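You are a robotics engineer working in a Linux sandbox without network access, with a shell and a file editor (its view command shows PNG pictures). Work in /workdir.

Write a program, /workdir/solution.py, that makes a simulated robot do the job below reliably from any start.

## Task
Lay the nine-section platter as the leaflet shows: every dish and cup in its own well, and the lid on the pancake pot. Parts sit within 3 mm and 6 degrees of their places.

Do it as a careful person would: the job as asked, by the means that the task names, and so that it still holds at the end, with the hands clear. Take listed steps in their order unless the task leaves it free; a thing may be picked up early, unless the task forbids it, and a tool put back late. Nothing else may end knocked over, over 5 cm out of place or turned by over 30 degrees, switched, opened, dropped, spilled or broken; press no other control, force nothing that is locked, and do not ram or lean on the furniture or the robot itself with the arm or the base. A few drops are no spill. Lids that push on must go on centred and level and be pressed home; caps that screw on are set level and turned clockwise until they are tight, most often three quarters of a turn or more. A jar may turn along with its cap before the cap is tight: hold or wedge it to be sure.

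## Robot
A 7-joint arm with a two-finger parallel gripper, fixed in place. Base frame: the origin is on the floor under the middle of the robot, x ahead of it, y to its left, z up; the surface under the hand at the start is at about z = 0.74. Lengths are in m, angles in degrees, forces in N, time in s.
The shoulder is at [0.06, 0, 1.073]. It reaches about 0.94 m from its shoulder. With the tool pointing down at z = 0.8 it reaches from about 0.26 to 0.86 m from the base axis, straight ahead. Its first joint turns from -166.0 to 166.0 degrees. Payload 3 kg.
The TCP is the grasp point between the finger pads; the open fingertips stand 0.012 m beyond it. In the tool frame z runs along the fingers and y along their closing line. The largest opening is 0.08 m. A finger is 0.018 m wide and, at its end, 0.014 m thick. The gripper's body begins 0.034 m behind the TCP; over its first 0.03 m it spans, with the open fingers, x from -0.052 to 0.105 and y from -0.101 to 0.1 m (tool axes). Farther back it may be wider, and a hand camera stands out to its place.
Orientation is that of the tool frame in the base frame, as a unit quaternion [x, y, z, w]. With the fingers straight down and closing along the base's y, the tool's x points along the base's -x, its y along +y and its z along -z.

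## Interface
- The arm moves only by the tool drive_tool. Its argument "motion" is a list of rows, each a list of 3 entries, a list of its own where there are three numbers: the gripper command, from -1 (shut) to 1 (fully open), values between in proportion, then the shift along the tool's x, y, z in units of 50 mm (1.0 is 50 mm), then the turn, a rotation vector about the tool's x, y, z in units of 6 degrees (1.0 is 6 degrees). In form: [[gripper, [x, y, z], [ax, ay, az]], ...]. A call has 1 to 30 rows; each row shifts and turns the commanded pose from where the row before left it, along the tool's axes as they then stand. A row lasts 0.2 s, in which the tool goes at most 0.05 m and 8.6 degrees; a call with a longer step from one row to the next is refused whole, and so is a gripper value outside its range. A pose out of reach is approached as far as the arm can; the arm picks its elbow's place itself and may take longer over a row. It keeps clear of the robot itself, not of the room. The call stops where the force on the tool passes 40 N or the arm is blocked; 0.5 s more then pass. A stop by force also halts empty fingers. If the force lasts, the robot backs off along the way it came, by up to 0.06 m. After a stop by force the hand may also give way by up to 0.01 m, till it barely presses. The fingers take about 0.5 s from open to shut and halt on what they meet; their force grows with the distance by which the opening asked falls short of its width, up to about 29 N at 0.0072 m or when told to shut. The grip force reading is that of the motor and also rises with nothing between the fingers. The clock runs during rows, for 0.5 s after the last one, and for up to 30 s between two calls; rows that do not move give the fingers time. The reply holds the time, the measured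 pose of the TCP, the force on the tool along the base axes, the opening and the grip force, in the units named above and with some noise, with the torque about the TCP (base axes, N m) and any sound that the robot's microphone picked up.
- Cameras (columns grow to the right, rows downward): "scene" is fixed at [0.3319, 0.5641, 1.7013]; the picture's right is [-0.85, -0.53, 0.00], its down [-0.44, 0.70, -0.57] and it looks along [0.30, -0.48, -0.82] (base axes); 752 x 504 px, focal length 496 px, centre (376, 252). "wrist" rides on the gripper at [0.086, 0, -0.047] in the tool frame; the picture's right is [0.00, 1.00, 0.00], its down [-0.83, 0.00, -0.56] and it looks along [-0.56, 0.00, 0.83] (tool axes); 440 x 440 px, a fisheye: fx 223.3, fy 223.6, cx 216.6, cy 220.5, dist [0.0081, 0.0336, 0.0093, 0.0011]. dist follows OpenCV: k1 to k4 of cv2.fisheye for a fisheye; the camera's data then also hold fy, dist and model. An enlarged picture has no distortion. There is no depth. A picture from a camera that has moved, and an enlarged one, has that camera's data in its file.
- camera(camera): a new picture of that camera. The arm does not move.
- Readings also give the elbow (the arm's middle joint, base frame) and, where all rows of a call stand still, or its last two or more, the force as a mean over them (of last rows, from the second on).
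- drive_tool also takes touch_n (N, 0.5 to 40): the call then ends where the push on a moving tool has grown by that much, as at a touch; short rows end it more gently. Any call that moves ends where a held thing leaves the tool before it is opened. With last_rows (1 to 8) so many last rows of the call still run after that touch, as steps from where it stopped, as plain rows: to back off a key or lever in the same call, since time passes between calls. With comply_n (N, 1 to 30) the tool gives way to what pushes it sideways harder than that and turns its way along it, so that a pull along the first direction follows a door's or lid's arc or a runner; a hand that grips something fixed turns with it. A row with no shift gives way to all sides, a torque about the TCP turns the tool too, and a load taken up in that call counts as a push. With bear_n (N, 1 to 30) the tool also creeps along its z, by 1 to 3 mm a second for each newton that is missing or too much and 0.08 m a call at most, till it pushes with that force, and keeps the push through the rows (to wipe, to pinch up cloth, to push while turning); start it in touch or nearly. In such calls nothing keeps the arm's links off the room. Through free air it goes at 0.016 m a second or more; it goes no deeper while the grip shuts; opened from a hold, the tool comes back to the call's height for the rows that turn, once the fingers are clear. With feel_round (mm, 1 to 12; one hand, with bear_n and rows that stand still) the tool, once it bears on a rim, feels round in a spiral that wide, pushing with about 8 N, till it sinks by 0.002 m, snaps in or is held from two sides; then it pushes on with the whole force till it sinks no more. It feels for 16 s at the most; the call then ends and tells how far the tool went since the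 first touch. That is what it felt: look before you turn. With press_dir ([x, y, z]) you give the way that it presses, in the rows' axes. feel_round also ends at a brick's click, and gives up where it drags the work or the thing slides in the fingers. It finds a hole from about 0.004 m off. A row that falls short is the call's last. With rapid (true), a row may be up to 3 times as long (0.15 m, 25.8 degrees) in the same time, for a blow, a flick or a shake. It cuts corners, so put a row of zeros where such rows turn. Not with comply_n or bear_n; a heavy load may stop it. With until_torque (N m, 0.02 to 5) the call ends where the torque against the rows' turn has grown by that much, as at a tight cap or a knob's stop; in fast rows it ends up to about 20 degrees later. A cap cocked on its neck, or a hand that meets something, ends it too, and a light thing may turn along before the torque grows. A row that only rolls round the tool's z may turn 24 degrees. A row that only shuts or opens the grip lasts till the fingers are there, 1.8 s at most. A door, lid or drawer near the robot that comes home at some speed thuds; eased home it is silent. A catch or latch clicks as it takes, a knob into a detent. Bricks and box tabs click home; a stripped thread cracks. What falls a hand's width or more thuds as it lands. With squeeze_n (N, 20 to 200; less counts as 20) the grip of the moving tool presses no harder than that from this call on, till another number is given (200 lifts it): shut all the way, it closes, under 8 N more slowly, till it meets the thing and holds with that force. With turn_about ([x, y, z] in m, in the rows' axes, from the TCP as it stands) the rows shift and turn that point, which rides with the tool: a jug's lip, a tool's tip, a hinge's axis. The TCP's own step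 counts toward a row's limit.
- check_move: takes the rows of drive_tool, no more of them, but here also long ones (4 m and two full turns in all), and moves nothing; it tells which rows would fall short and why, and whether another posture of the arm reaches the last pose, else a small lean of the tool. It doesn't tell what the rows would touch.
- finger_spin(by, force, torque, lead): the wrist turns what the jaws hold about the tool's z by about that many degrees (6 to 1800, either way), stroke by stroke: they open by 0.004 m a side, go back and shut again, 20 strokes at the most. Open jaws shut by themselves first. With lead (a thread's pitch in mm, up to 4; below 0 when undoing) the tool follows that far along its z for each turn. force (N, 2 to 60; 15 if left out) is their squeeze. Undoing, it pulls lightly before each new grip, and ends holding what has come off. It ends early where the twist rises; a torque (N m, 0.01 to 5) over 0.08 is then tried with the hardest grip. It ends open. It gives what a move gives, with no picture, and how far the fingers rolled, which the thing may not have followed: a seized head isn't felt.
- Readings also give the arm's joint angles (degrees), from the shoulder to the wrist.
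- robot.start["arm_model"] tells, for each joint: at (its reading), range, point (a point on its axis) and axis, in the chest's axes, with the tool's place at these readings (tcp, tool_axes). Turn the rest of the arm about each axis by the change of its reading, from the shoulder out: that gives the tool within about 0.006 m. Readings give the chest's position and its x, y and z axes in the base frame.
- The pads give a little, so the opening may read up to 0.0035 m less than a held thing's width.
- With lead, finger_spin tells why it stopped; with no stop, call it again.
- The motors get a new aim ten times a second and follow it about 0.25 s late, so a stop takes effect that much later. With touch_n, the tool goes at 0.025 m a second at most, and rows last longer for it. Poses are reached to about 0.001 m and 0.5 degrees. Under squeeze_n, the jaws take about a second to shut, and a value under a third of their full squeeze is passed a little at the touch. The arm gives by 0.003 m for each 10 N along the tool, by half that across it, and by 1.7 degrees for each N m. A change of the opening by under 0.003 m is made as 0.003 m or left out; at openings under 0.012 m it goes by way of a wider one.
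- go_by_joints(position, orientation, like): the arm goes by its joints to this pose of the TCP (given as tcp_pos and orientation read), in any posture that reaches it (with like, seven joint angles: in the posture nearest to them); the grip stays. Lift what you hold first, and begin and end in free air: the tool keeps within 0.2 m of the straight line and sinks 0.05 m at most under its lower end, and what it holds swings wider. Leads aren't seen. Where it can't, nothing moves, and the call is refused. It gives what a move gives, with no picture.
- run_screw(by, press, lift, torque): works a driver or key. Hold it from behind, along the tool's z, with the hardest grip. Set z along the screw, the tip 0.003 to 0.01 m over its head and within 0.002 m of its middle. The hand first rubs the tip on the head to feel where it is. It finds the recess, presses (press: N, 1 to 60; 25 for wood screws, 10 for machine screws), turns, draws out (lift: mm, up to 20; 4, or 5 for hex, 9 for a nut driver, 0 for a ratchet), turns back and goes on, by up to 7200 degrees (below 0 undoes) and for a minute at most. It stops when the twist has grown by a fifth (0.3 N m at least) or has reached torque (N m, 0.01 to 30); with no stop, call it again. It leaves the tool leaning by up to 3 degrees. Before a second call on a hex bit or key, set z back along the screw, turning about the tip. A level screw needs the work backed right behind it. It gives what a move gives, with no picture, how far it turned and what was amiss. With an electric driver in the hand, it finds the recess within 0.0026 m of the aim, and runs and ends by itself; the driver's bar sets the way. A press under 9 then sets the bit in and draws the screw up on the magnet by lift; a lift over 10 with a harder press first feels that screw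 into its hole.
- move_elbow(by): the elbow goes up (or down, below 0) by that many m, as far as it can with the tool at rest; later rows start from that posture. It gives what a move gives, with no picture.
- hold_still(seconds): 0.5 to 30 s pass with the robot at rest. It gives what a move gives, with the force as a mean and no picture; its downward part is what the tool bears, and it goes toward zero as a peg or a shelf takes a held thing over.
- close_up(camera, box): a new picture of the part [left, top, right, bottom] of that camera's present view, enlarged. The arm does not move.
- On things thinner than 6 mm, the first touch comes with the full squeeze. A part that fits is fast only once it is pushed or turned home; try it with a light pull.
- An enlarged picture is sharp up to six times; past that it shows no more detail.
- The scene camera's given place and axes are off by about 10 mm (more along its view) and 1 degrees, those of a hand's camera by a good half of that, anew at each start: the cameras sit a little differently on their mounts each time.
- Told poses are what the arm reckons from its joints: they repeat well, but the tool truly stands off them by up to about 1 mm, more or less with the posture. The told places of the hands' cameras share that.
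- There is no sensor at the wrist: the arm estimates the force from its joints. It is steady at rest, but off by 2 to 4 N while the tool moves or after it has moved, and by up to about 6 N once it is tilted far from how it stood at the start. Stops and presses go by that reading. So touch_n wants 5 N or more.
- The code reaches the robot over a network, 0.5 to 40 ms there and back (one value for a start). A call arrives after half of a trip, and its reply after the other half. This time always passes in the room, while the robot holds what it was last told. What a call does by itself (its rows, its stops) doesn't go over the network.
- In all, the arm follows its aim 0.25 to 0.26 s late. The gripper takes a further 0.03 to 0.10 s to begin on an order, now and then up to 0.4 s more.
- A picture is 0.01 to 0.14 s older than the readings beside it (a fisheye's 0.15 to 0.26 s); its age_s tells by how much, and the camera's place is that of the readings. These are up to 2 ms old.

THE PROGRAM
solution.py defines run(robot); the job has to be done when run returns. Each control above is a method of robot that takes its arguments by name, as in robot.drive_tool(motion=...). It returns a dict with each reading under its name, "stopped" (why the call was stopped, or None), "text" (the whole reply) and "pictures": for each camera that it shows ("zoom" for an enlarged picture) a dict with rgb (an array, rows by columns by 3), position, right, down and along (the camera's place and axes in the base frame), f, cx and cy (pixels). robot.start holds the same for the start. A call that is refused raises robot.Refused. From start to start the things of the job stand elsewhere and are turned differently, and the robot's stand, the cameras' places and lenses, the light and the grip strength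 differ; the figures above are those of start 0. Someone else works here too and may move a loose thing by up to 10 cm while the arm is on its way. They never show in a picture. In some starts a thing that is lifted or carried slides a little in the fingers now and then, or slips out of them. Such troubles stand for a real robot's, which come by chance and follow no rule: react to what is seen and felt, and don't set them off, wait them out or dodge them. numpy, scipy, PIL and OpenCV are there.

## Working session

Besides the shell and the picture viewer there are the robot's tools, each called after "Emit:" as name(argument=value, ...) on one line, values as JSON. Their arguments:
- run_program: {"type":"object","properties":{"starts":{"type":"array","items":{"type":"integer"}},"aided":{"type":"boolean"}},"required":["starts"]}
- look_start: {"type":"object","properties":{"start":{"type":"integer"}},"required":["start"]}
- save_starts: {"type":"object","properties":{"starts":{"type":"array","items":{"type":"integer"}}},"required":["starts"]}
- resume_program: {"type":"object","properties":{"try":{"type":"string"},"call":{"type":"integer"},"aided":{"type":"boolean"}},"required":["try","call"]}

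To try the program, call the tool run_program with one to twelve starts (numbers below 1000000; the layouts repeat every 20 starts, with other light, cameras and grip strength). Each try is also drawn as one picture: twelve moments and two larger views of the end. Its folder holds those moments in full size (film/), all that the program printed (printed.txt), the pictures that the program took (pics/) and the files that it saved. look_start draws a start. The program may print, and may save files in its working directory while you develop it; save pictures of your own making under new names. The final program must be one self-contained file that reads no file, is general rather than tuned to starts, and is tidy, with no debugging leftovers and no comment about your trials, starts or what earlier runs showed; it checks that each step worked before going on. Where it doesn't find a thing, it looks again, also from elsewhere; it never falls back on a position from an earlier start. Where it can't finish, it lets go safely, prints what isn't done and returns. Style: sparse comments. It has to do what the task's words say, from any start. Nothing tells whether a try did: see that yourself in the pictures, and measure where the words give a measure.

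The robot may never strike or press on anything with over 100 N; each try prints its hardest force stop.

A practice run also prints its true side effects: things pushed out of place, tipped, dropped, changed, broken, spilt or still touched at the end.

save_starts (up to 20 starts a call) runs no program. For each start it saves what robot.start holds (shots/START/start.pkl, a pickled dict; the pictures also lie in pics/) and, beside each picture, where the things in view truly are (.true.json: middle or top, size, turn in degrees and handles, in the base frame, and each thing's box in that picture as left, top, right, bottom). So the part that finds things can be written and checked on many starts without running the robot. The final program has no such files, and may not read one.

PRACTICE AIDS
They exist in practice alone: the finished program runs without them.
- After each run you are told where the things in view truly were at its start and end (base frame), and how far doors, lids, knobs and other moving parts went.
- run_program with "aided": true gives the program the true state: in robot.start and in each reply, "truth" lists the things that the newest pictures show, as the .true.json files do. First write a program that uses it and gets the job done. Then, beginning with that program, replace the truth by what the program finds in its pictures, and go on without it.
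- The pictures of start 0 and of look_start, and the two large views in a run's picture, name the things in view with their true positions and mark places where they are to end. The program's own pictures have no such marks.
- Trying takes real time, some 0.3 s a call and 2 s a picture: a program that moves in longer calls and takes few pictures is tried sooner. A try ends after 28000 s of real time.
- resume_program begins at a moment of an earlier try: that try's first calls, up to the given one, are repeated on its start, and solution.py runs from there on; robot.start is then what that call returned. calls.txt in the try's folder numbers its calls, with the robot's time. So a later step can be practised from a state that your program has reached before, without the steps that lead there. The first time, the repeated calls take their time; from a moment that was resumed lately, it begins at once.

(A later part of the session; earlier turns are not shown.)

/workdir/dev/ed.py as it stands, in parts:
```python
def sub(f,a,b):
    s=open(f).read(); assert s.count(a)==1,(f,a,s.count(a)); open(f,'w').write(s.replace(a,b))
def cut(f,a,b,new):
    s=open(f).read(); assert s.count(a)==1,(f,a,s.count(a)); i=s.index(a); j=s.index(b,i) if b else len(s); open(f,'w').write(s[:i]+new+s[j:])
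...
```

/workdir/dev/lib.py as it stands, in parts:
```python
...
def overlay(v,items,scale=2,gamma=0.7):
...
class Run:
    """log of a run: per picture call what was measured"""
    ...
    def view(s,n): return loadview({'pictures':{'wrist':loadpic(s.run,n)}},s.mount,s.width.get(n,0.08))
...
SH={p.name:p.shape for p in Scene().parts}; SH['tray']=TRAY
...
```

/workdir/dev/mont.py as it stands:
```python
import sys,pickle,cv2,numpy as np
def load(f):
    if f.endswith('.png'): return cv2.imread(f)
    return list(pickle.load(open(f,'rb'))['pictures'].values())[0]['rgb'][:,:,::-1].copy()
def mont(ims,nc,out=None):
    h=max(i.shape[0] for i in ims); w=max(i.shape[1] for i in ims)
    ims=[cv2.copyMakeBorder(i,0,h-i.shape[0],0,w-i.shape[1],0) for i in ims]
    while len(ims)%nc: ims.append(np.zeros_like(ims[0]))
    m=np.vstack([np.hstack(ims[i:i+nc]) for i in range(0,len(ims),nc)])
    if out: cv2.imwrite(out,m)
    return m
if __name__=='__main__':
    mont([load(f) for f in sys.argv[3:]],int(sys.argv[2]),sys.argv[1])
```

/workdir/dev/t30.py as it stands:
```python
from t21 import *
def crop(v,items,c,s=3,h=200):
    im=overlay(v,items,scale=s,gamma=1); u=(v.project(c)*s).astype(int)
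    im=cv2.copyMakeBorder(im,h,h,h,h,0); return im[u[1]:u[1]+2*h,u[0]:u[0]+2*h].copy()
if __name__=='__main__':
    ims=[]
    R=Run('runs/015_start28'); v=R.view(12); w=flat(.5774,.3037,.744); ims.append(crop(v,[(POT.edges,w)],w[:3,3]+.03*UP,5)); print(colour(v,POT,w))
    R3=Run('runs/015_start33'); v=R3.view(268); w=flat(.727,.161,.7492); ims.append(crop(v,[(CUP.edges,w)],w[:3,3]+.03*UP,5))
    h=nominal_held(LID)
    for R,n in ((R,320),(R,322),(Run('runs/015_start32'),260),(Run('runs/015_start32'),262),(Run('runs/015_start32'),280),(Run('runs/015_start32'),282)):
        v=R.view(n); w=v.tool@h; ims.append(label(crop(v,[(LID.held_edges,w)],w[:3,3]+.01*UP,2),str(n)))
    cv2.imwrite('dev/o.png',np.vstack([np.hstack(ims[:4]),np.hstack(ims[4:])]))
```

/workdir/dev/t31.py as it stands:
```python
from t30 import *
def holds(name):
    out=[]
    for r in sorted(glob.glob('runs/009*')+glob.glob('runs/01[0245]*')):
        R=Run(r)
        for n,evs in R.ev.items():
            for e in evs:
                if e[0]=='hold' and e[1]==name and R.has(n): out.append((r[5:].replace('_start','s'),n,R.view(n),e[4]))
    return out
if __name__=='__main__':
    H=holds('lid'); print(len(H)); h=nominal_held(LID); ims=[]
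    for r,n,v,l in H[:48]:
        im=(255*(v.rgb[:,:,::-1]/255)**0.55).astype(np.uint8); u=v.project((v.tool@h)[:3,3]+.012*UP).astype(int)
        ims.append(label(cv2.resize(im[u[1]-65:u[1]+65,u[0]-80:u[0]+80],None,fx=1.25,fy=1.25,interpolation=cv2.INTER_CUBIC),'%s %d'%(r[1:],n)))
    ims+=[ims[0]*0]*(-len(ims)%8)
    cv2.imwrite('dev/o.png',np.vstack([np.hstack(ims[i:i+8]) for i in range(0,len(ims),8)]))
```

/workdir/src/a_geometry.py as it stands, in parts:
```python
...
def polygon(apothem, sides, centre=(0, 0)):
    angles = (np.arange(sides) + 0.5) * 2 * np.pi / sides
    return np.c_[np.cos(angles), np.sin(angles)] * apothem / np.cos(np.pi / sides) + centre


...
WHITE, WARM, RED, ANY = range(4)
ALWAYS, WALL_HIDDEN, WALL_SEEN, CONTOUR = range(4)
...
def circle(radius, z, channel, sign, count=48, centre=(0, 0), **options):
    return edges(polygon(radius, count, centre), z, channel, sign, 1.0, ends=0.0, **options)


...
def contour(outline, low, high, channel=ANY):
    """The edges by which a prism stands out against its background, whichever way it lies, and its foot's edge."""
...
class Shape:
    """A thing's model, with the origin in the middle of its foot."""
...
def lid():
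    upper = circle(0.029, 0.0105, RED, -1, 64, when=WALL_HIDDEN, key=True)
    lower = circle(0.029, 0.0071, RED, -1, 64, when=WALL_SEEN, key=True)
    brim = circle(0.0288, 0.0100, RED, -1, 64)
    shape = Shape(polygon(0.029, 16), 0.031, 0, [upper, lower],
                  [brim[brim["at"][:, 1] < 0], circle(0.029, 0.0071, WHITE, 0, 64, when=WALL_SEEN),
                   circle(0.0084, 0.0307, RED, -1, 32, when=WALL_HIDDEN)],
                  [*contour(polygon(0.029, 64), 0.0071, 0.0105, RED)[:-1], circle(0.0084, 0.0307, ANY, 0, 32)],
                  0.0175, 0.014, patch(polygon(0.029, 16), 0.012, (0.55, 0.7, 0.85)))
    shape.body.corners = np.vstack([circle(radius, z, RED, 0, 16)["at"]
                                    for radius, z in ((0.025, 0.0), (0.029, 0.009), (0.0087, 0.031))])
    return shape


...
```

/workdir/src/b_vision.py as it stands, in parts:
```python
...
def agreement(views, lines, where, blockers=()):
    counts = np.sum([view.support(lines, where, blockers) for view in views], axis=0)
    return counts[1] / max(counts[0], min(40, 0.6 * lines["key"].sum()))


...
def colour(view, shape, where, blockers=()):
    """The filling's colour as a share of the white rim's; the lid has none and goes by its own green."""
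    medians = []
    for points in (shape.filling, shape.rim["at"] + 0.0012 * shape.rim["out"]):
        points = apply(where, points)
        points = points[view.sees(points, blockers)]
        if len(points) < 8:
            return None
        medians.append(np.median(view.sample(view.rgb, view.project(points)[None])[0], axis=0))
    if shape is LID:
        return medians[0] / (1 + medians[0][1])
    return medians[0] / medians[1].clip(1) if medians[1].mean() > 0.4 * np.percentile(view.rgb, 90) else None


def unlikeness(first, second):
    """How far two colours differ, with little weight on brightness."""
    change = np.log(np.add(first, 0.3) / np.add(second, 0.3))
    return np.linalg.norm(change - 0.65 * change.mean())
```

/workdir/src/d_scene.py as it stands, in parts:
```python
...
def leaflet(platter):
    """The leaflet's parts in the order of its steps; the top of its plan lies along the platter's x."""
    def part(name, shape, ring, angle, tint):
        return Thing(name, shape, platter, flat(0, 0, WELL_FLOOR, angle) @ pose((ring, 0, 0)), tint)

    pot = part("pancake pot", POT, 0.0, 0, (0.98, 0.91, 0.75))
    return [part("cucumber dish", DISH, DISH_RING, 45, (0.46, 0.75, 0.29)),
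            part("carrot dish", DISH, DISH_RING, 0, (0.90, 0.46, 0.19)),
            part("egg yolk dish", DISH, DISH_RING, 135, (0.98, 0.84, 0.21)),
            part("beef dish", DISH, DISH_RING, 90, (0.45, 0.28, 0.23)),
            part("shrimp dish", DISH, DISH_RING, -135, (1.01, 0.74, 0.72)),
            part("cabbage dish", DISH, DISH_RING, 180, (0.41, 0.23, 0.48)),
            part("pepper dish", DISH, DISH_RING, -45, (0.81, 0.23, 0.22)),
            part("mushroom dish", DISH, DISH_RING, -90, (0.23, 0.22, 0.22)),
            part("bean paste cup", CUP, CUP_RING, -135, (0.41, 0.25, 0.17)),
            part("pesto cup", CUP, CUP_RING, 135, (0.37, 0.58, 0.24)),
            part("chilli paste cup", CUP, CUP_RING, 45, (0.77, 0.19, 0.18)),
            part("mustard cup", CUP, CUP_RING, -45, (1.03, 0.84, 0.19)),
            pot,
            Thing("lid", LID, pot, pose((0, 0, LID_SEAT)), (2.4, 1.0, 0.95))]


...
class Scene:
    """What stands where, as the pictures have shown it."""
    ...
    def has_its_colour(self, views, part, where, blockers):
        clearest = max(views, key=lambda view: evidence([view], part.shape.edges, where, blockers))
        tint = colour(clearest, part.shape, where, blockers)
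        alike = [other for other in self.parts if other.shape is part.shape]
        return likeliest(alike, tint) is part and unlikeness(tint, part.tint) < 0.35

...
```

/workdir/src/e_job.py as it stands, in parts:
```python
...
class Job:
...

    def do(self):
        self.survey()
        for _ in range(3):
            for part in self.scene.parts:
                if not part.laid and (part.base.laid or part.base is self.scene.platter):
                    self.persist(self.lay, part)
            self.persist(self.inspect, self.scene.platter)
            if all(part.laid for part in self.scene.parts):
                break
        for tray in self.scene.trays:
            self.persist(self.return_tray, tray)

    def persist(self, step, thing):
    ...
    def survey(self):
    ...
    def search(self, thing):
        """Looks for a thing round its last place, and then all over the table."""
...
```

```bash
cd /workdir && cat dev/hook.py dev/lib.py dev/ed.py dev/f.sh dev/t32.py; ls runs; ls dev
```

```text
# ---- development wrapper ----
import traceback as _tb, pickle as _pk, random as _rnd, time as _tm
_LOG = open('log.txt', 'w', buffering=1)
_CAP = 700
_DROP = None
_ONLY = None
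_state = dict(n=0, t=0.0, truth={}, armed=False, dropped=set())
def _show(m): return 'None' if m is None else '[%.1f %.1f %.1f] y%.1f t%.1f' % (*(m[:3, 3] * 1000), yaw_of(m), tilt_of(m))
def _log(*a): print('%3d %6.1f' % (_state['n'], _state['t']), *a, file=_LOG)
def _truth(thing):
    nm = {'lid': 'pancake pot lid', 'platter': 'lacquer platter'}.get(thing.name, thing.name)
    if nm == 'tray': nm = 'cream topping tray' if thing.where is None or thing.where[1, 3] > 0.05 else 'grey topping tray'
    t = _state['truth'].get(nm)
    return '' if not t else 'TRUE %s y%s t%s' % (np.round(np.array(t['centre']) * 1000), t['yaw'] + (90 if thing.shape is DISH else 0), t['tilt'])
def _mid(thing): return 'mid %s' % np.round(apply(thing.where, thing.shape.height / 2 * UP) * 1000, 1)
class _Rec:
    def __init__(self, robot):
        self.r, self.start, self.Refused, self.calls = robot, robot.start, robot.Refused, []
    def __getattr__(self, name):
        def call(**kw):
            if name == 'drive_tool' and _state['armed'] and len(kw['motion']) > 8:
                rows = kw['motion']; k = _rnd.randrange(2, len(rows) - 4); g = rows[0][0]; z = [0, 0, 0]
                kw = dict(kw, motion=rows[:k] + [[min(1, g + 0.3), *rows[k][1:]], [min(1, g + 0.3), z, z], [min(1, g + 0.3), z, z], [g, z, z], [g, z, z]])
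                _state['armed'] = False; _log('TESTDROP row', k, 'of', len(rows))
            rep = getattr(self.r, name)(**kw)
            _state['n'] += 1; _state['t'] = rep.get('t', _state['t'])
            if rep.get('truth'): _state['truth'] = {t['name']: t for t in rep['truth']}
            if _state['n'] > _CAP: raise RuntimeError('call cap')
            if name == 'drive_tool' and (rep['stopped'] or 'ound' in rep['text']):
                _log('   stop:', 'touch' if 'as much as was asked' in str(rep['stopped']) else rep['stopped'], '| F', rep['wrist_force'], 'w', rep['width'], '|', ' '.join(l for l in rep['text'].split('\n') if 'ound' in l)[:200])
            if 'joint angles' in rep: _state['q'] = np.round(rep['joint angles']).astype(int).tolist()
            if name == 'drive_tool' and 'short' in rep['text']: _log('   SHORT', [l for l in rep['text'].split('\n') if 'short' in l][0][:300])
            return rep
        return call
def _wrap(cls, name, after=None, before=None):
    f = getattr(cls, name)
    def g(self, *a, **k):
        if before: before(self, *a, **k)
        r = f(self, *a, **k)
        if after: after(self, r, *a, **k)
        return r
    setattr(cls, name, g)
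def _lk(a, v): v.n, v.opening = _state['n'], a.opening
_wrap(Arm, 'look', _lk)
def _dump(tag, s, views=(), **more):
    _pk.dump(dict(views=[(v.n, v.tool, v.opening) for v in views], mount=_state.get('mount'), truth=_state['truth'],
                  things=[(t.name, t.where, t.place, t.seen, t.laid, t.missed) for t in [s.platter, *s.parts, *s.trays]], **more), open('%s_%03d.pkl' % (tag, _state['n']), 'wb'))
def _meas(s, r, views, thing, guess):
    if _state.get('quiet'): return
    if r is not None or thing.seen:
        w = r if r is not None else guess
        c = colour(views[-1], thing.shape, w) if thing.tint is not None else None
        _log('  measure', thing.name, _show(r), 'was', _show(guess), 'a%.2f' % agreement(views, thing.shape.edges, w), '' if c is None else 'c%.2f' % unlikeness(c, thing.tint), _truth(thing))
_wrap(Scene, 'measure', _meas)
def _da0(s, views, part, centre, radius):
    _dump('askew', s, views, part=part.name, centre=centre, radius=radius); _state['quiet'] = _tm.process_time()
def _da1(s, r, views, part, centre, radius):
    _log('ASKEW', part.name, part.seen, _show(part.where), _mid(part) if part.seen else '', 'a%.2f d%.1f' % (agreement(views, part.shape.askew_edges, part.where, s.blockers(part)), distinctness(views, part.shape.askew_edges, part.where, s.blockers(part))) if part.seen else '', _truth(part), 'cpu %.0f' % (_tm.process_time() - _state.pop('quiet')))
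_wrap(Scene, 'detect_askew', _da1, _da0)
def _fp(s, r, view, guess=None, blockers=()):
    n, k = view.support(PLATTER.edges, s.platter.where, [*blockers, *s.blockers()])
    _log('  platter', r, _show(s.platter.where), 'n%d a%.2f' % (n, k / max(n, 1)), _truth(s.platter))
_wrap(Scene, 'follow_platter', _fp)
def _mh(j, r, view):
    h = j.held; loc = pose(turn=(0, 180, 0)) @ h; p = j.scene.load
    _log('  hold', np.round(h[:3, 3] * 1000, 1), 'lean', np.round(np.degrees(h[:2, 2]), 1), 'yaw %.1f' % wrap(yaw_of(loc), 90), 'a%.2f' % agreement([view], p.shape.held_edges, view.tool @ h, j.scene.blockers()), 'w', j.arm.opening, _show(view.tool @ h), _truth(p))
_wrap(Job, 'measure_hold', _mh)
def _mv(a, r, *goals, **k):
    e = a.tool[:3, 3] - goals[-1][:3, 3]
    _log(' move', r, np.round(goals[-1][:3, 3] * 1000, 1), 'psi %.0f tw %.0f sl %.0f' % (facing(goals[-1]), twist(goals[-1]), slant(goals[-1])), 'err', np.round(e * 1000, 1), {q: v for q, v in k.items() if q == 'touch_n'} or '', 'q%s' % ','.join(map(str, _state.get('q', []))), 'w', a.opening)
_wrap(Arm, 'move', _mv)
for _n in ('lay', 'search', 'pull_tray', 'return_tray'):
    _wrap(Job, _n, before=lambda j, t, *a, _n=_n: _log(_n.upper(), t.name))
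def _pick(j, p, g):
    _log('PICK', p.name, 'plain' if g.plain else 'ODD', 'cost %.1f w %.1f open %.1f pitch %.0f slant %.0f room %.1f' % (g.cost, g.width * 1000, g.opening * 1000, np.degrees(np.arctan2(g.held[0, 2], -g.held[2, 2])), slant(g.tool), 1000 * j.scene.room(apply(g.tool, hand_points(g.opening)), p).min()), _mid(p), 't%.0f' % tilt_of(p.where), _truth(p))
    if not g.plain or g.cost > 8: _dump('pick', j.scene, part=p.name, tool=j.arm.tool)
_wrap(Job, 'pick', before=_pick)
def _put(j, p):
    _log('PUT', p.name)
    if _DROP and _state['dropped'].__len__() < 99 and sum(k[0] == p.name for k in _state['dropped']) < _DROP(p):
        _state['dropped'].add((p.name, _state['n'])); _state['armed'] = True
_wrap(Job, 'put', before=_put)
for _n in ('inspect', 'let_go', 'find_platter', 'set_down', 'make_way'):
    _wrap(Job, _n, before=lambda j, *a, _n=_n: _log(_n.upper()))
_wrap(Arm, 'unwind', lambda a, r: _log('UNWIND', _show(a.tool)))
def _sv(j, r):
    _state['mount'] = j.arm.mount; _rnd.seed(int(j.scene.platter.where[0, 3] * 1e7))
    _log('SURVEY mount', np.round(j.arm.mount[:3, 3] * 1000, 1), np.round(turn_of(j.arm.mount), 2), _show(j.scene.platter.where), [p.name for p in j.scene.parts if not p.seen], len(j.scene.trays))
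_wrap(Job, 'survey', _sv)
_wrap(Job, 'release', before=lambda j, o: _log('RELEASE', j.scene.load.name, 'off', _show(inverse(j.scene.load.target) @ j.arm.tool @ j.held) if j.scene.load.base.where is not None else '', 'open', round(o, 4)))
_ti = Trouble.__init__
Trouble.__init__ = lambda self, *a: (_log('TROUBLE', *a), _ti(self, *a))[1]
_run = run
def run(robot):
    rec = _Rec(robot)
    if _DROP: globals()['print'] = lambda *a, _p=print, **k: _p(*a, **k) if k or not ('slipped' in a[0] or 'askew' in a[0]) else None
    try:
        _run(rec)
    except Exception:
        _log(_tb.format_exc()); print(_tb.format_exc()[-600:])
    _log('END'); print('calls', _state['n'], 't', _state['t'])
import pickle, glob, json, sys, os
for f in sorted(glob.glob('/workdir/src/[a-y]_*.py')): exec(compile(open(f).read(),f,'exec'))
np.set_printoptions(precision=2,suppress=True,linewidth=170)
from mont import mont
def toolpose(r):
    m=np.eye(4); m[:3,:3]=Rotation.from_quat(r['orientation']).as_matrix(); m[:3,3]=r['tcp_pos']; return m
NOM=np.eye(4); NOM[:3,:3]=np.c_[[0,1,0],[-0.82687,0,-0.5624],[-0.5624,0,0.82687]]; NOM[:3,3]=(0.0857,0,-0.0475)
def loadview(f,mount,width=0.08):
    r=pickle.load(open(f,'rb')) if isinstance(f,str) else f
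    p=list(r['pictures'].values())[-1]; v=View(p,np.eye(4),width,mount)
    v=View(p,v.told@inverse(NOM),width,mount); v.reply=r; return v
def show(m): return '[%.1f %.1f %.1f] yaw %.2f tilt %.2f'%(*(m[:3,3]*1000),yaw_of(m),tilt_of(m))
def overlay(v,items,scale=2,gamma=0.7):
    im=cv2.resize((255*(v.rgb[:,:,::-1]/255)**gamma).astype(np.uint8),None,fx=scale,fy=scale,interpolation=cv2.INTER_CUBIC)
    for it in items:
        lines,where=it[:2]; seen=v.visible_edges(lines,where,it[2] if len(it)>2 else ())
        if not len(seen): continue
        _,_,off,w=v.trace(seen,where,2.5)
        for q,o,ww in zip((v.project(apply(where,seen['at']))+0.5)*scale-0.5,off,w):
            cv2.circle(im,(int(q[0]*16),int(q[1]*16)),16,(0,255,0) if ww>0.3 and abs(o)<1 else (255,0,255),-1,cv2.LINE_AA,4)
    return im

import re
_maps={}
def picmap(run):
    if run not in _maps:
        calls=[int(l.split()[0]) for l in open(run+'/calls.txt') if 'camera' in l]
        files=sorted(int(os.path.basename(f).split('_')[0]) for f in glob.glob(run+'/pics/*_wrist.png'))[1:]
        _maps[run]=dict(zip(calls,files))
    return _maps[run]
def loadpic(run,n):
    f='%s/pics/%03d_wrist'%(run,picmap(run)[n]); p=json.load(open(f+'.json')); p['rgb']=cv2.imread(f+'.png')[:,:,::-1].copy(); return p
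_P=r'\[(\S+) (\S+) (\S+)\] y(\S+) t(\S+)'
def _ps(m): return flat(float(m[0])/1000,float(m[1])/1000,float(m[2])/1000,float(m[3]))
class Run:
    """log of a run: per picture call what was measured"""
    def __init__(s,run):
        s.run=run; s.ev={}; s.width={}; s.load={}; s.laid={}; w=0.08; cur=None; laid=set(); s.mount=np.eye(4)
        for l in open(run+'/log.txt'):
            t=l.split()
            if len(t)<3 or not t[0].isdigit(): continue
            n=int(t[0]); k=t[2]
            if k=='move': w=float(t[-1])
            if k=='PICK': cur=re.split(' plain| ODD',' '.join(t[3:]))[0]; laid=laid-{cur}
            if k=='RELEASE':
                o=re.search(_P,l).groups()
                if abs(float(o[0]))+abs(float(o[1]))<8: laid=laid|{cur}
                cur=None
            if k=='SURVEY':
                a=re.findall(r'\[([^\]]*)\]',l); s.mount=pose(np.array(a[0].split(),float)/1000,np.array(a[1].split(),float))
            s.width[n]=w; s.load[n]=cur; s.laid[n]=laid
            if k=='measure':
                name=re.match(r'(.*?) (None|\[)',l.split('measure ')[1]).group(1); ps=re.findall(_P,l)
                s.ev.setdefault(n,[]).append(('measure',name,_ps(ps[0]),'None' not in l,l))
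            if k=='platter': s.ev.setdefault(n,[]).append(('platter','platter',_ps(re.findall(_P,l)[0]),t[3]=='True',l))
            if k=='hold': s.ev.setdefault(n,[]).append(('hold',cur,_ps(re.findall(_P,l)[0]),True,l))
            if k=='TROUBLE' and 'seen in the fingers' in l: s.ev.setdefault(n,[]).append(('hold',cur,None,False,l))
    def has(s,n): return n in picmap(s.run)
    def view(s,n): return loadview({'pictures':{'wrist':loadpic(s.run,n)}},s.mount,s.width.get(n,0.08))
    def solids(s,n,P):
        sc=Scene(); sc.platter.where=P; out=[]
        for p in sc.parts:
            p.where=p.target
            if p.name in s.laid[n]: out.append(p.solid)
        return out
SH={p.name:p.shape for p in Scene().parts}; SH['tray']=TRAY
def nominal_held(sh): return inverse(down(90,(0,0,sh.height-sh.depth+FINGERTIP)))
def label(im,t): cv2.putText(im,t,(5,20),0,0.6,(0,0,0),3); cv2.putText(im,t,(5,20),0,0.6,(255,255,255),1); return im
def sub(f,a,b):
    s=open(f).read(); assert s.count(a)==1,(f,a,s.count(a)); open(f,'w').write(s.replace(a,b))
def cut(f,a,b,new):
    s=open(f).read(); assert s.count(a)==1,(f,a,s.count(a)); i=s.index(a); j=s.index(b,i) if b else len(s); open(f,'w').write(s[:i]+new+s[j:])
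G,V,A,S,J=['/workdir/src/'+x for x in ('a_geometry.py','b_vision.py','c_arm.py','d_scene.py','e_job.py')]
H='/workdir/dev/hook.py'
f () 
{ 
    awk -v a=$2 -v b=$3 '$1>=a && $1<=b' runs/$1/log.txt | sed 's/stopped in row//; s/the force on the tool changed by as much as was asked; the commanded pose now lies on the row.s line, as far along as the tool got/TOUCH/' | cut -c1-${4:-190}
}
from t31 import *
def half(l): return l[l['at'][:,1]<0]
M={'A':[LID.held_edges],
 'B':[half(circle(0.0288,0.0100,ANY,0,64)),circle(0.029,0.0071,ANY,0,64,when=WALL_SEEN),circle(0.0084,0.0307,ANY,0,32,when=WALL_HIDDEN)],
 'C':[half(circle(0.0288,0.0100,ANY,0,64)),circle(0.0084,0.0307,ANY,0,32,when=WALL_HIDDEN)],
 'D':[half(circle(0.0288,0.0100,ANY,0,64)),circle(0.029,0.0071,ANY,0,64,when=WALL_SEEN),circle(0.0084,0.0307,ANY,0,64,when=WALL_HIDDEN)],
}
def mh(view,lines,held0,pen=(0.06,5)):
    def trial(x,z,pitch):
        guess = pose((x, 0, z), (0, pitch, 0)) @ held0
        where = fit([view], lines, view.tool @ guess, (0.003, 0.0005, 0.003, 0.4, 4 if pitch else 0.05, 0.5),(3, 2, 2), (), inverse(guess))
        held = inverse(view.tool) @ where
        return agreement([view], lines, where) - pen[0] * bool(pitch) - pen[1] * np.linalg.norm(held[:3, 3] - held0[:3, 3]), held
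    s0,h0=trial(0,0,0)
    res=[trial(*a) for a in itertools.product(np.arange(-2,3)*0.003,np.arange(-1,3)*0.003,(0,-8,8))]
    far=[s for s,h in res if np.linalg.norm((h-h0)[:3,3])>0.0015]
    return s0,h0,max(far)
H=[x for x in holds('lid') if not (x[0]=='015s32' and x[1] in (280,282,262))]
def one(k):
    cv2.setNumThreads(1)
    lines=np.concatenate(M[k]); lines['key']=True; rows=[]
    for r,n,v,l in H:
        s0,h0,far=mh(v,lines,nominal_held(LID)); rows.append((s0,s0-far,*(h0-nominal_held(LID))[[0,2],3]*1000))
    a=np.array(rows)
    return '%s score %s margin %s x %.2f+-%.2f z %.2f+-%.2f worst %s'%(k,np.percentile(a[:,0],[0,5,25,50]),np.percentile(a[:,1],[0,5,25,50]),a[:,2].mean(),a[:,2].std(),a[:,3].mean(),a[:,3].std(),[H[i][:2] for i in np.argsort(a[:,1])[:4]])
if __name__=='__main__':
  with multiprocessing.Pool(2) as pool:
    for o in pool.imap(one,M): print(o,flush=True)
002_start1
003_start1
004_start0
005_start0
006_start1
006_start3
006_start4
007_start0
007_start3
008_start0
008_start3
009_start0
009_start4
010_start1
010_start10
010_start2
010_start3
010_start5
010_start7
011_start5
012_start0
012_start3
013_start3
014_start1
014_start7
015_start26
015_start28
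015_start29
015_start31
015_start32
015_start33
015_start34
015_start35
ba.py
ba2.py
ba3.py
col.pkl
e1.py
e2.py
e3.py
e4.py
e5.py
e6.py
e7.py
ed.py
f.sh
fits.pkl
geo0.py
he0.pkl
hook.py
leafgeo.py
lib.py
m0.pkl
mont.py
o.png
t0.py
t1.py
t10.py
t11.py
t12.py
t13.py
t14.py
t15.py
t16.py
t17.py
t18.py
t19.py
t2.py
t20.py
t21.py
t22.py
t23.py
t24.py
t25.py
t26.py
t27.py
t28.py
t29.py
t3.py
t30.py
t31.py
t32.py
t4.py
t5.py
t6.py
t7.py
t8.py
t9.py
v.py
x1.py
x2.py
x3.py
x4.py
x5.py
xcore.py
```

```bash
cd /workdir && cat dev/t31.py; for r in 28 32 33; do echo == $r; grep -E "TROUBLE|ASKEW|ODD|SEARCH|SET_DOWN|UNWIND|SHORT|MAKE|INSPECT|SURVEY" runs/015_start$r/log.txt | cut -c1-200; done; grep -E "measure (pancake|lid)" runs/015_start28/log.txt | head -12 | cut -c1-200; nproc
```

```text
from t30 import *
def holds(name):
    out=[]
    for r in sorted(glob.glob('runs/009*')+glob.glob('runs/01[0245]*')):
        R=Run(r)
        for n,evs in R.ev.items():
            for e in evs:
                if e[0]=='hold' and e[1]==name and R.has(n): out.append((r[5:].replace('_start','s'),n,R.view(n),e[4]))
    return out
if __name__=='__main__':
    H=holds('lid'); print(len(H)); h=nominal_held(LID); ims=[]
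    for r,n,v,l in H[:48]:
        im=(255*(v.rgb[:,:,::-1]/255)**0.55).astype(np.uint8); u=v.project((v.tool@h)[:3,3]+.012*UP).astype(int)
        ims.append(label(cv2.resize(im[u[1]-65:u[1]+65,u[0]-80:u[0]+80],None,fx=1.25,fy=1.25,interpolation=cv2.INTER_CUBIC),'%s %d'%(r[1:],n)))
    ims+=[ims[0]*0]*(-len(ims)%8)
    cv2.imwrite('dev/o.png',np.vstack([np.hstack(ims[i:i+8]) for i in range(0,len(ims),8)]))
== 28
 14   32.4 SURVEY mount [2.9 0.3 7. ] [0.13 0.34 0.16] [587.0 7.5 740.0] y8.6 t0.1 ['lid'] 2
243  437.9 SEARCH pancake pot
255  469.1 ASKEW pancake pot False [531.5 297.2 744.0] y-0.4 t0.0    cpu 26
261  512.1 ASKEW pancake pot False [531.5 297.2 744.0] y-0.4 t0.0    cpu 28
267  556.4 ASKEW pancake pot False [531.5 297.2 744.0] y-0.4 t0.0    cpu 26
287  624.3 SEARCH lid
293  637.5 ASKEW lid False None    cpu 9
299  660.9 ASKEW lid False None    cpu 9
305  686.0 ASKEW lid False None    cpu 10
311  710.7 ASKEW lid False None    cpu 10
322  744.8 TROUBLE it is not seen in the fingers
322  744.8 SET_DOWN
326  757.4 SEARCH lid
345  792.3 INSPECT
== 32
 14   32.7 SURVEY mount [ 0.7 -2.1 -3. ] [ 0.17 -0.26 -0.2 ] [607.9 76.0 740.0] y20.1 t0.0 [] 2
262  469.9 TROUBLE it is not seen in the fingers
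262  469.9 SET_DOWN
266  483.1 SEARCH lid
282  512.2 TROUBLE it is not seen in the fingers
282  512.2 SET_DOWN
286  525.0 SEARCH lid
305  559.0 INSPECT
== 33
 14   33.0 SURVEY mount [-1.1  6.  -1.7] [ 0.   -0.06 -0.01] [592.5 128.1 740.0] y-31.4 t0.0 [] 2
266  534.5 INSPECT
268  537.7 SEARCH chilli paste cup
274  549.4 INSPECT
276  551.7 SEARCH chilli paste cup
282  563.2 INSPECT
 12   22.6   measure pancake pot [577.4 303.7 744.0] y0.0 t0.0 was [578.0 303.2 744.0] y0.0 t0.0 a0.92 c0.34 
 16   41.7   measure pancake pot [582.3 302.4 744.0] y0.0 t0.0 was [577.4 303.7 744.0] y0.0 t0.0 a0.92 c0.36 
 25   59.8   measure pancake pot [531.5 297.2 744.0] y-0.4 t0.0 was [528.8 296.2 744.0] y-0.4 t0.0 a0.94 c0.37 
 62  124.4   measure pancake pot None was [531.5 297.2 744.0] y-0.4 t0.0 a0.07 c0.48 
269  587.7   measure pancake pot [498.6 -363.8 744.0] y0.0 t0.0 was [499.0 -363.5 744.0] y0.0 t0.0 a1.00 c0.03 
271  590.4   measure pancake pot [499.2 -365.5 744.0] y0.0 t0.0 was [498.6 -363.8 744.0] y0.0 t0.0 a1.00 c0.03 
287  624.3   measure pancake pot [587.4 6.7 749.5] y-171.7 t0.0 was [587.4 6.9 749.5] y-171.7 t0.0 a1.00 c0.03 
313  727.7   measure lid [524.2 306.8 744.0] y0.0 t0.0 was [524.5 305.8 744.0] y0.0 t0.0 a0.99 c0.03 
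315  730.2   measure lid [525.0 306.0 744.0] y0.0 t0.0 was [524.2 306.8 744.0] y0.0 t0.0 a0.97 c0.19 
328  762.1   measure lid [579.7 280.3 744.0] y0.0 t0.0 was [581.5 281.0 744.0] y0.0 t0.0 a0.99 c0.18 
330  764.1   measure lid [580.2 280.1 744.0] y0.0 t0.0 was [579.7 280.3 744.0] y0.0 t0.0 a0.97 c0.06 
345  792.3   measure lid [587.6 6.6 783.0] y98.5 t0.0 was [589.6 6.5 783.0] y98.5 t0.0 a1.00 c0.26 
2
```

```bash
cd /workdir && cat runs/015_start33/printed.txt; . dev/f.sh; n=$(grep -m1 INSPECT runs/015_start33/log.txt | awk '{print $1}'); f 015_start33 $n 999 170 | grep -v " move" | head -70
```

```text
Not done: the chilli paste cup is not in its place
calls 296 t 593.2
266  534.5   platter True [592.3 127.9 739.7] y-31.4 t0.1 n144 a1.00 
266  534.5   measure lid [593.9 129.9 782.7] y-31.3 t0.0 was [592.0 127.5 783.3] y-31.3 t0.0 a0.83 c0.06 
266  534.5 INSPECT
268  537.7   platter True [592.2 128.2 739.1] y-31.4 t0.2 n164 a1.00 
268  537.7   measure cucumber dish [664.9 145.4 749.2] y13.8 t0.0 was [665.0 145.4 749.2] y13.6 t0.2 a0.95 c0.07 
268  537.7   measure carrot dish [656.8 89.3 749.5] y-31.1 t0.2 was [656.6 89.4 749.3] y-31.2 t0.2 a0.88 c0.09 
268  537.7   measure egg yolk dish [574.9 200.2 748.9] y103.3 t0.0 was [574.6 200.2 748.9] y103.2 t0.2 a0.99 c0.05 
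268  537.7   measure beef dish [631.4 191.6 749.0] y58.4 t0.0 was [631.0 191.6 749.0] y58.5 t0.1 a0.88 c0.13 
268  537.7   measure shrimp dish [519.8 111.2 749.2] y-166.3 t0.0 was [520.0 110.9 749.2] y-166.3 t0.3 a0.98 c0.09 
268  537.7   measure cabbage dish [528.0 167.8 749.0] y148.8 t0.0 was [528.4 167.2 749.0] y148.5 t0.1 a0.97 c0.03 
268  537.7   measure pepper dish [610.1 55.2 749.4] y-76.3 t0.0 was [609.6 55.3 749.4] y-76.4 t0.0 a0.95 c0.11 
268  537.7   measure mushroom dish [553.2 64.1 749.3] y-121.9 t0.0 was [553.5 64.3 749.3] y-122.0 t0.3 a0.96 c0.01 
268  537.7   measure bean paste cup [455.3 95.5 749.1] y104.0 t0.0 was [455.6 95.3 749.1] y104.0 t0.2 a0.98 c0.03 
268  537.7   measure pesto cup [559.3 264.0 748.7] y13.4 t0.0 was [559.4 263.7 748.7] y13.4 t0.4 a0.91 c0.11 
268  537.7   measure chilli paste cup None was [727.0 161.0 749.2] y-76.3 t0.1 a0.57 c0.12 
268  537.7   measure mustard cup [625.2 -7.6 749.6] y-166.6 t0.0 was [625.1 -7.2 749.6] y-166.6 t0.2 a0.83 c0.07 
268  537.7   measure lid [594.2 130.0 782.1] y-31.3 t0.0 was [593.7 130.3 782.1] y-31.3 t0.3 a0.99 c0.07 
268  537.7 LAY chilli paste cup
268  537.7 SEARCH chilli paste cup
270  543.2   platter True [592.7 127.2 739.9] y-31.4 t0.2 n112 a0.79 
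272  547.4   platter True [592.4 127.8 739.3] y-31.5 t0.2 n100 a0.93 
272  547.4   measure chilli paste cup [727.7 160.8 749.4] y0.0 t0.0 was [731.5 158.0 744.0] y0.0 t0.0 a0.95 c0.05 
274  549.4   platter True [592.3 127.4 739.6] y-31.2 t0.2 n78 a0.90 
274  549.4   measure chilli paste cup [727.3 160.6 750.0] y-0.0 t0.0 was [727.7 160.8 749.4] y0.0 t0.0 a0.99 c0.04 
274  549.4 INSPECT
276  551.7   platter True [592.3 128.2 739.2] y-31.4 t0.2 n162 a1.00 
276  551.7   measure cucumber dish [664.9 145.5 749.1] y13.8 t0.0 was [665.0 145.4 749.1] y13.8 t0.0 a0.95 c0.06 
276  551.7   measure carrot dish [657.0 89.2 749.7] y-31.1 t0.3 was [656.9 89.3 749.5] y-31.1 t0.2 a0.89 c0.09 
276  551.7   measure egg yolk dish [575.0 200.2 749.0] y103.2 t0.0 was [575.0 200.2 749.0] y103.3 t0.0 a0.99 c0.07 
276  551.7   measure beef dish [631.5 191.8 749.0] y58.5 t0.0 was [631.5 191.6 749.0] y58.4 t0.0 a0.88 c0.12 
276  551.7   measure shrimp dish [519.9 111.2 749.2] y-166.3 t0.0 was [519.9 111.2 749.2] y-166.2 t0.0 a0.99 c0.08 
276  551.7   measure cabbage dish [528.0 167.9 749.0] y148.7 t0.0 was [528.1 167.8 749.0] y148.8 t0.0 a0.98 c0.04 
276  551.7   measure pepper dish [610.2 55.2 749.4] y-76.3 t0.0 was [610.2 55.2 749.4] y-76.3 t0.0 a0.96 c0.11 
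276  551.7   measure mushroom dish [553.3 64.2 749.4] y-121.9 t0.0 was [553.4 64.1 749.4] y-121.9 t0.0 a0.98 c0.03 
276  551.7   measure bean paste cup [455.2 95.6 749.2] y104.0 t0.0 was [455.4 95.5 749.2] y104.0 t0.0 a0.98 c0.03 
276  551.7   measure pesto cup [559.4 264.2 748.8] y13.4 t0.0 was [559.4 264.0 748.8] y13.4 t0.0 a0.94 c0.09 
276  551.7   measure chilli paste cup None was [727.5 161.0 749.1] y-0.2 t0.2 a0.67 c0.10 
276  551.7   measure mustard cup [625.4 -7.7 749.6] y-166.6 t0.0 was [625.4 -7.6 749.6] y-166.6 t0.0 a0.86 c0.06 
276  551.7   measure lid [594.3 130.1 782.2] y-31.3 t0.0 was [594.3 130.0 782.2] y-31.3 t0.0 a0.99 c0.07 
276  551.7 LAY chilli paste cup
276  551.7 SEARCH chilli paste cup
278  557.0   platter True [593.0 127.3 739.7] y-31.4 t0.1 n108 a0.82 
280  561.2   platter True [592.4 127.9 739.4] y-31.4 t0.1 n100 a0.93 
280  561.2   measure chilli paste cup [727.7 160.9 749.5] y0.0 t0.0 was [732.0 159.5 744.0] y0.0 t0.0 a0.94 c0.06 
282  563.2   platter True [592.2 127.6 739.6] y-31.2 t0.2 n77 a0.91 
282  563.2   measure chilli paste cup [727.3 161.0 749.9] y-0.0 t0.0 was [727.7 160.9 749.5] y0.0 t0.0 a0.98 c0.03 
282  563.2 INSPECT
284  565.5   platter True [592.2 128.2 738.8] y-31.4 t0.1 n163 a1.00 
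284  565.5   measure cucumber dish [664.8 145.5 748.8] y13.8 t0.0 was [664.8 145.5 748.8] y13.8 t0.1 a0.95 c0.06 
284  565.5   measure carrot dish [657.3 89.2 748.9] y-30.9 t0.0 was [656.9 89.2 749.3] y-31.1 t0.2 a0.90 c0.09 
284  565.5   measure egg yolk dish [574.9 200.3 748.7] y103.3 t0.0 was [574.9 200.3 748.7] y103.2 t0.1 a0.99 c0.06 
284  565.5   measure beef dish [631.4 191.8 748.7] y58.6 t0.0 was [631.4 191.8 748.7] y58.5 t0.1 a0.84 c0.12 
284  565.5   measure shrimp dish [519.8 111.3 748.8] y-166.3 t0.0 was [519.8 111.3 748.8] y-166.3 t0.1 a0.99 c0.08 
284  565.5   measure cabbage dish [527.9 167.9 748.7] y148.7 t0.0 was [527.9 167.9 748.7] y148.7 t0.1 a0.98 c0.05 
284  565.5   measure pepper dish [610.0 55.3 749.0] y-76.3 t0.0 was [610.1 55.2 749.0] y-76.3 t0.1 a0.96 c0.10 
284  565.5   measure mushroom dish [553.1 64.3 748.9] y-121.9 t0.0 was [553.2 64.3 748.9] y-121.9 t0.1 a0.97 c0.02 
284  565.5   measure bean paste cup [455.1 95.7 748.8] y104.0 t0.0 was [455.1 95.6 748.8] y104.0 t0.1 a0.98 c0.04 
284  565.5   measure pesto cup [559.3 264.2 748.6] y13.4 t0.0 was [559.3 264.2 748.6] y13.4 t0.1 a0.95 c0.09 
284  565.5   measure chilli paste cup None was [727.4 161.1 748.9] y-0.2 t0.1 a0.69 c0.12 
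284  565.5   measure mustard cup [625.2 -7.7 749.1] y-166.6 t0.0 was [625.3 -7.7 749.1] y-166.6 t0.1 a0.84 c0.05 
284  565.5   measure lid [594.1 130.1 781.8] y-31.3 t0.0 was [594.2 130.1 781.8] y-31.3 t0.1 a0.99 c0.06 
284  565.5 RETURN_TRAY tray
286  571.0   measure tray [518.9 461.3 740.1] y3.1 t0.0 was [519.2 460.2 740.1] y3.2 t0.0 a0.91  
295  589.2   measure tray [657.8 465.7 740.1] y3.3 t0.0 was [658.2 467.9 740.1] y2.8 t0.0 a0.91  
295  589.2 RETURN_TRAY tray
295  589.2 LET_GO
296  593.2 END
```

```bash
cd /workdir && cat dev/t30.py | head -30; cat > dev/t33.py <<'E'
from lib import *
R=Run('runs/015_start33'); v=R.view(268)
items=[(SH[e[1]].edges,e[2]) for e in R.ev[268] if e[0]=='measure']
a=overlay(v,items,2)
R2=Run('runs/015_start28'); v=R2.view(12)
b=overlay(v,[(SH[e[1]].edges,e[2]) for e in R2.ev[12] if e[0]=='measure'],2)
cv2.imwrite('dev/o.png',np.hstack([a,b]))
E
OMP_NUM_THREADS=1 python3 dev/t33.py
```

```text
from t21 import *
def crop(v,items,c,s=3,h=200):
    im=overlay(v,items,scale=s,gamma=1); u=(v.project(c)*s).astype(int)
    im=cv2.copyMakeBorder(im,h,h,h,h,0); return im[u[1]:u[1]+2*h,u[0]:u[0]+2*h].copy()
if __name__=='__main__':
    ims=[]
    R=Run('runs/015_start28'); v=R.view(12); w=flat(.5774,.3037,.744); ims.append(crop(v,[(POT.edges,w)],w[:3,3]+.03*UP,5)); print(colour(v,POT,w))
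    R3=Run('runs/015_start33'); v=R3.view(268); w=flat(.727,.161,.7492); ims.append(crop(v,[(CUP.edges,w)],w[:3,3]+.03*UP,5))
    h=nominal_held(LID)
    for R,n in ((R,320),(R,322),(Run('runs/015_start32'),260),(Run('runs/015_start32'),262),(Run('runs/015_start32'),280),(Run('runs/015_start32'),282)):
        v=R.view(n); w=v.tool@h; ims.append(label(crop(v,[(LID.held_edges,w)],w[:3,3]+.01*UP,2),str(n)))
    cv2.imwrite('dev/o.png',np.vstack([np.hstack(ims[:4]),np.hstack(ims[4:])]))
```

View /workdir/dev/o.png

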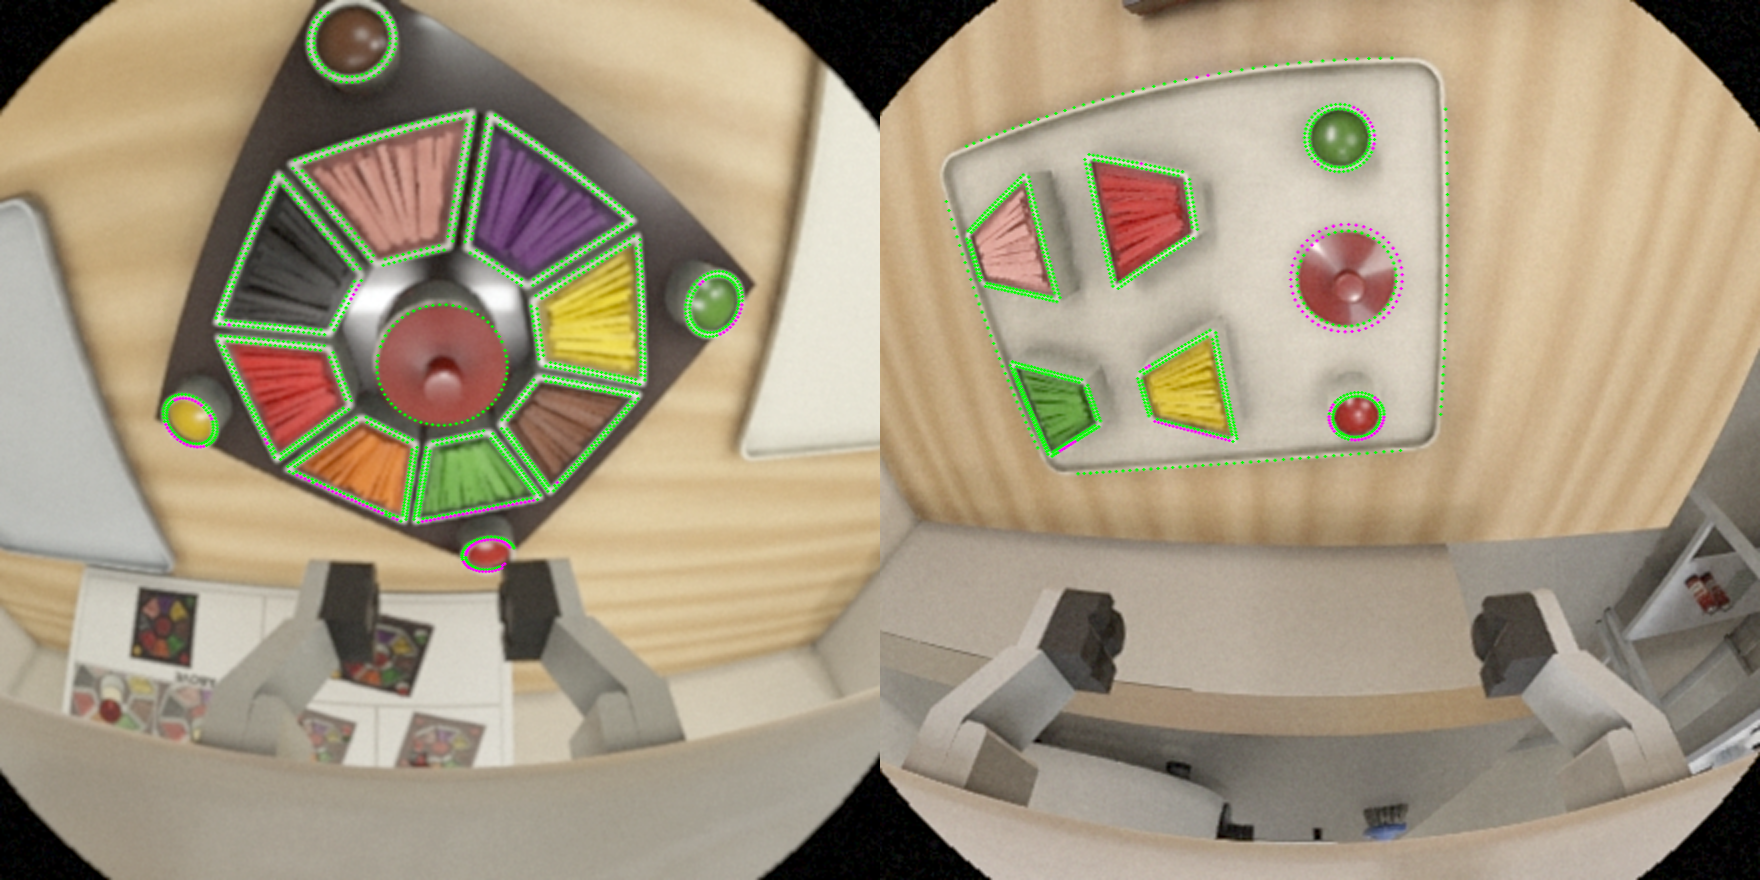

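```bash
cd /workdir && python3 - <<'E'
import glob,re,collections,numpy as np
d=collections.defaultdict(list)
for f in glob.glob('runs/009*/log.txt')+glob.glob('runs/01[0245]*/log.txt'):
    for l in open(f):
        m=re.search(r'measure (.*?) \[.* a(\S+) c(\S+)',l)
        if m and float(m[2])>0.8: d[m[1]].append((float(m[3]),f[5:16],l.split()[0]))
for k,v in d.items():
    a=np.array([x[0] for x in v]); print('%-18s'%k,len(a),np.percentile(a,[50,90,99,100]).round(2),sorted(v)[-4:])
E
```

```text
pepper dish        170 [0.06 0.1  0.19 0.21] [(0.18, '014_start7/', '62'), (0.18, '015_start28', '62'), (0.21, '010_start5/', '62'), (0.21, '012_start0/', '91')]
egg yolk dish      151 [0.04 0.07 0.12 0.14] [(0.1, '010_start2/', '25'), (0.1, '010_start5/', '25'), (0.14, '010_start5/', '69'), (0.14, '015_start31', '25')]
cucumber dish      127 [0.04 0.09 0.12 0.12] [(0.12, '014_start7/', '504'), (0.12, '014_start7/', '590'), (0.12, '014_start7/', '676'), (0.12, '015_start29', '42')]
shrimp dish        146 [0.03 0.08 0.14 0.16] [(0.12, '012_start0/', '609'), (0.13, '009_start4/', '269'), (0.15, '010_start1/', '265'), (0.16, '014_start1/', '460')]
pesto cup          157 [0.06 0.12 0.18 0.19] [(0.17, '010_start5/', '414'), (0.18, '010_start5/', '292'), (0.18, '010_start5/', '476'), (0.19, '010_start5/', '394')]
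chilli paste cup   149 [0.08 0.19 0.31 0.32] [(0.25, '015_start33', '16'), (0.3, '014_start7/', '296'), (0.31, '014_start7/', '526'), (0.32, '014_start7/', '614')]
lid                203 [0.08 0.23 0.35 0.45] [(0.33, '014_start1/', '458'), (0.35, '010_start2/', '130'), (0.39, '015_start31', '261'), (0.45, '010_start1/', '263')]
carrot dish        93 [0.08 0.12 0.14 0.15] [(0.13, '015_start35', '14'), (0.14, '010_start2/', '60'), (0.14, '015_start31', '278'), (0.15, '012_start0/', '61')]
beef dish          159 [0.07 0.1  0.12 0.16] [(0.12, '015_start33', '276'), (0.12, '015_start33', '284'), (0.13, '015_start33', '268'), (0.16, '015_start31', '278')]
mushroom dish      158 [0.04 0.07 0.1  0.11] [(0.1, '012_start3/', '279'), (0.1, '012_start3/', '316'), (0.1, '015_start33', '44'), (0.11, '010_start3/', '162')]
cabbage dish       140 [0.07 0.11 0.15 0.19] [(0.13, '010_start5/', '103'), (0.13, '015_start31', '88'), (0.16, '012_start3/', '157'), (0.19, '012_start0/', '215')]
mustard cup        153 [0.07 0.11 0.23 0.36] [(0.18, '015_start32', '147'), (0.22, '014_start7/', '310'), (0.24, '012_start3/', '527'), (0.36, '012_start3/', '529')]
bean paste cup     135 [0.04 0.09 0.25 0.29] [(0.18, '012_start0/', '767'), (0.25, '012_start0/', '676'), (0.25, '012_start0/', '727'), (0.29, '012_start0/', '799')]
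pancake pot        180 [0.03 0.12 0.35 0.37] [(0.34, '015_start28', '12'), (0.35, '010_start5/', '12'), (0.36, '015_start28', '16'), (0.37, '015_start28', '25')]
```

```bash
cd /workdir && cp -r src src_v3 && cat > dev/e8.py <<'E'
from ed import *
cut(G,'    brim = circle(0.0288','                  [*contour(polygon(0.029, 64)','''    brim = circle(0.0288, 0.0100, ANY, 0, 64)
    shape = Shape(polygon(0.029, 16), 0.031, 0, [upper, lower],
                  [brim[brim["at"][:, 1] < 0], circle(0.029, 0.0071, ANY, 0, 64, when=WALL_SEEN),
                   circle(0.0084, 0.0307, ANY, 0, 64, when=WALL_HIDDEN)],
''')
sub(V,'''    """The filling's colour as a share of the white rim's; the lid has none and goes by its own green."""''','''    """The filling's colour as a share of the white rim's; the lid has none and goes by its own red."""''')
sub(V,'return medians[0] / (1 + medians[0][1])','return 0.8 * medians[0] / (1 + medians[0][0])')
sub(S,'(2.4, 1.0, 0.95)','(0.80, 0.34, 0.32)')
sub(S,'if other.shape is part.shape]','if other.shape.radius == part.shape.radius]')
cut(J,'    def do(self):','        for tray in self.scene.trays:\n            self.persist(self.return_tray','''    def do(self):
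        self.survey()
        for first in (True, False, False):
            if not first:
                self.persist(self.inspect, self.scene.platter)
            for part in self.scene.parts:
                if not part.laid and (part.base.laid or part.base is self.scene.platter):
                    self.persist(self.lay, part)
''')
E
cd dev && python3 e8.py && cd .. && cat > dev/t34.py <<'E'
from t31 import *
sc=Scene(); P={p.name:p for p in sc.parts}
rows={'lid':[], 'pancake pot':[]}
for r in sorted(glob.glob('runs/009*')+glob.glob('runs/01[0245]*')):
    R=Run(r)
    for n,evs in R.ev.items():
        for e in evs:
            if e[0]=='measure' and e[1] in rows and e[3] and R.has(n) and ' t0.0 was' in e[4]:
                v=R.view(n); p=P[e[1]]
                if agreement([v],p.shape.edges,e[2])<0.8: continue
                t=colour(v,p.shape,e[2])
                if t is not None: rows[e[1]].append((unlikeness(t,P['lid'].tint),unlikeness(t,P['pancake pot'].tint),r[5:],n,t))
for k,v in rows.items():
    a=np.array([x[:2] for x in v]); print(k,len(a),np.percentile(a,[0,1,10,50,90,99,100],axis=0).T, np.median([x[4] for x in v],axis=0))
    v.sort(key=lambda x:(x[0]-x[1])*(1 if k=='lid' else -1))
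    for x in v[-7:]: print('   %.2f %.2f'%x[:2],*x[2:])
E
OMP_NUM_THREADS=1 python3 dev/t34.py
```

```text
lid 181 [[0.   0.01 0.02 0.05 0.13 0.24 0.29]
 [0.22 0.28 0.39 0.47 0.55 0.62 0.69]] [0.79 0.33 0.3 ]
   0.17 0.32 010_start2 62 [0.79 0.42 0.47]
   0.17 0.31 010_start2 181 [0.79 0.44 0.46]
   0.19 0.31 010_start2 282 [0.79 0.44 0.49]
   0.22 0.28 010_start2 25 [0.79 0.46 0.52]
   0.23 0.28 010_start2 12 [0.79 0.46 0.53]
   0.24 0.28 010_start2 16 [0.79 0.47 0.53]
   0.29 0.22 010_start2 130 [0.79 0.54 0.58]
pancake pot 177 [[0.13 0.15 0.36 0.43 0.46 0.47 0.48]
 [0.   0.   0.01 0.03 0.12 0.35 0.37]] [0.96 0.89 0.71]
   0.35 0.16 010_start3 215 [0.73 0.65 0.48]
   0.34 0.16 010_start10 258 [0.79 0.69 0.48]
   0.33 0.17 010_start1 214 [0.74 0.65 0.47]
   0.16 0.34 015_start28 12 [0.68 0.38 0.39]
   0.15 0.35 010_start5 12 [0.71 0.38 0.4 ]
   0.14 0.36 015_start28 16 [0.71 0.37 0.39]
   0.13 0.37 015_start28 25 [0.69 0.35 0.37]
```

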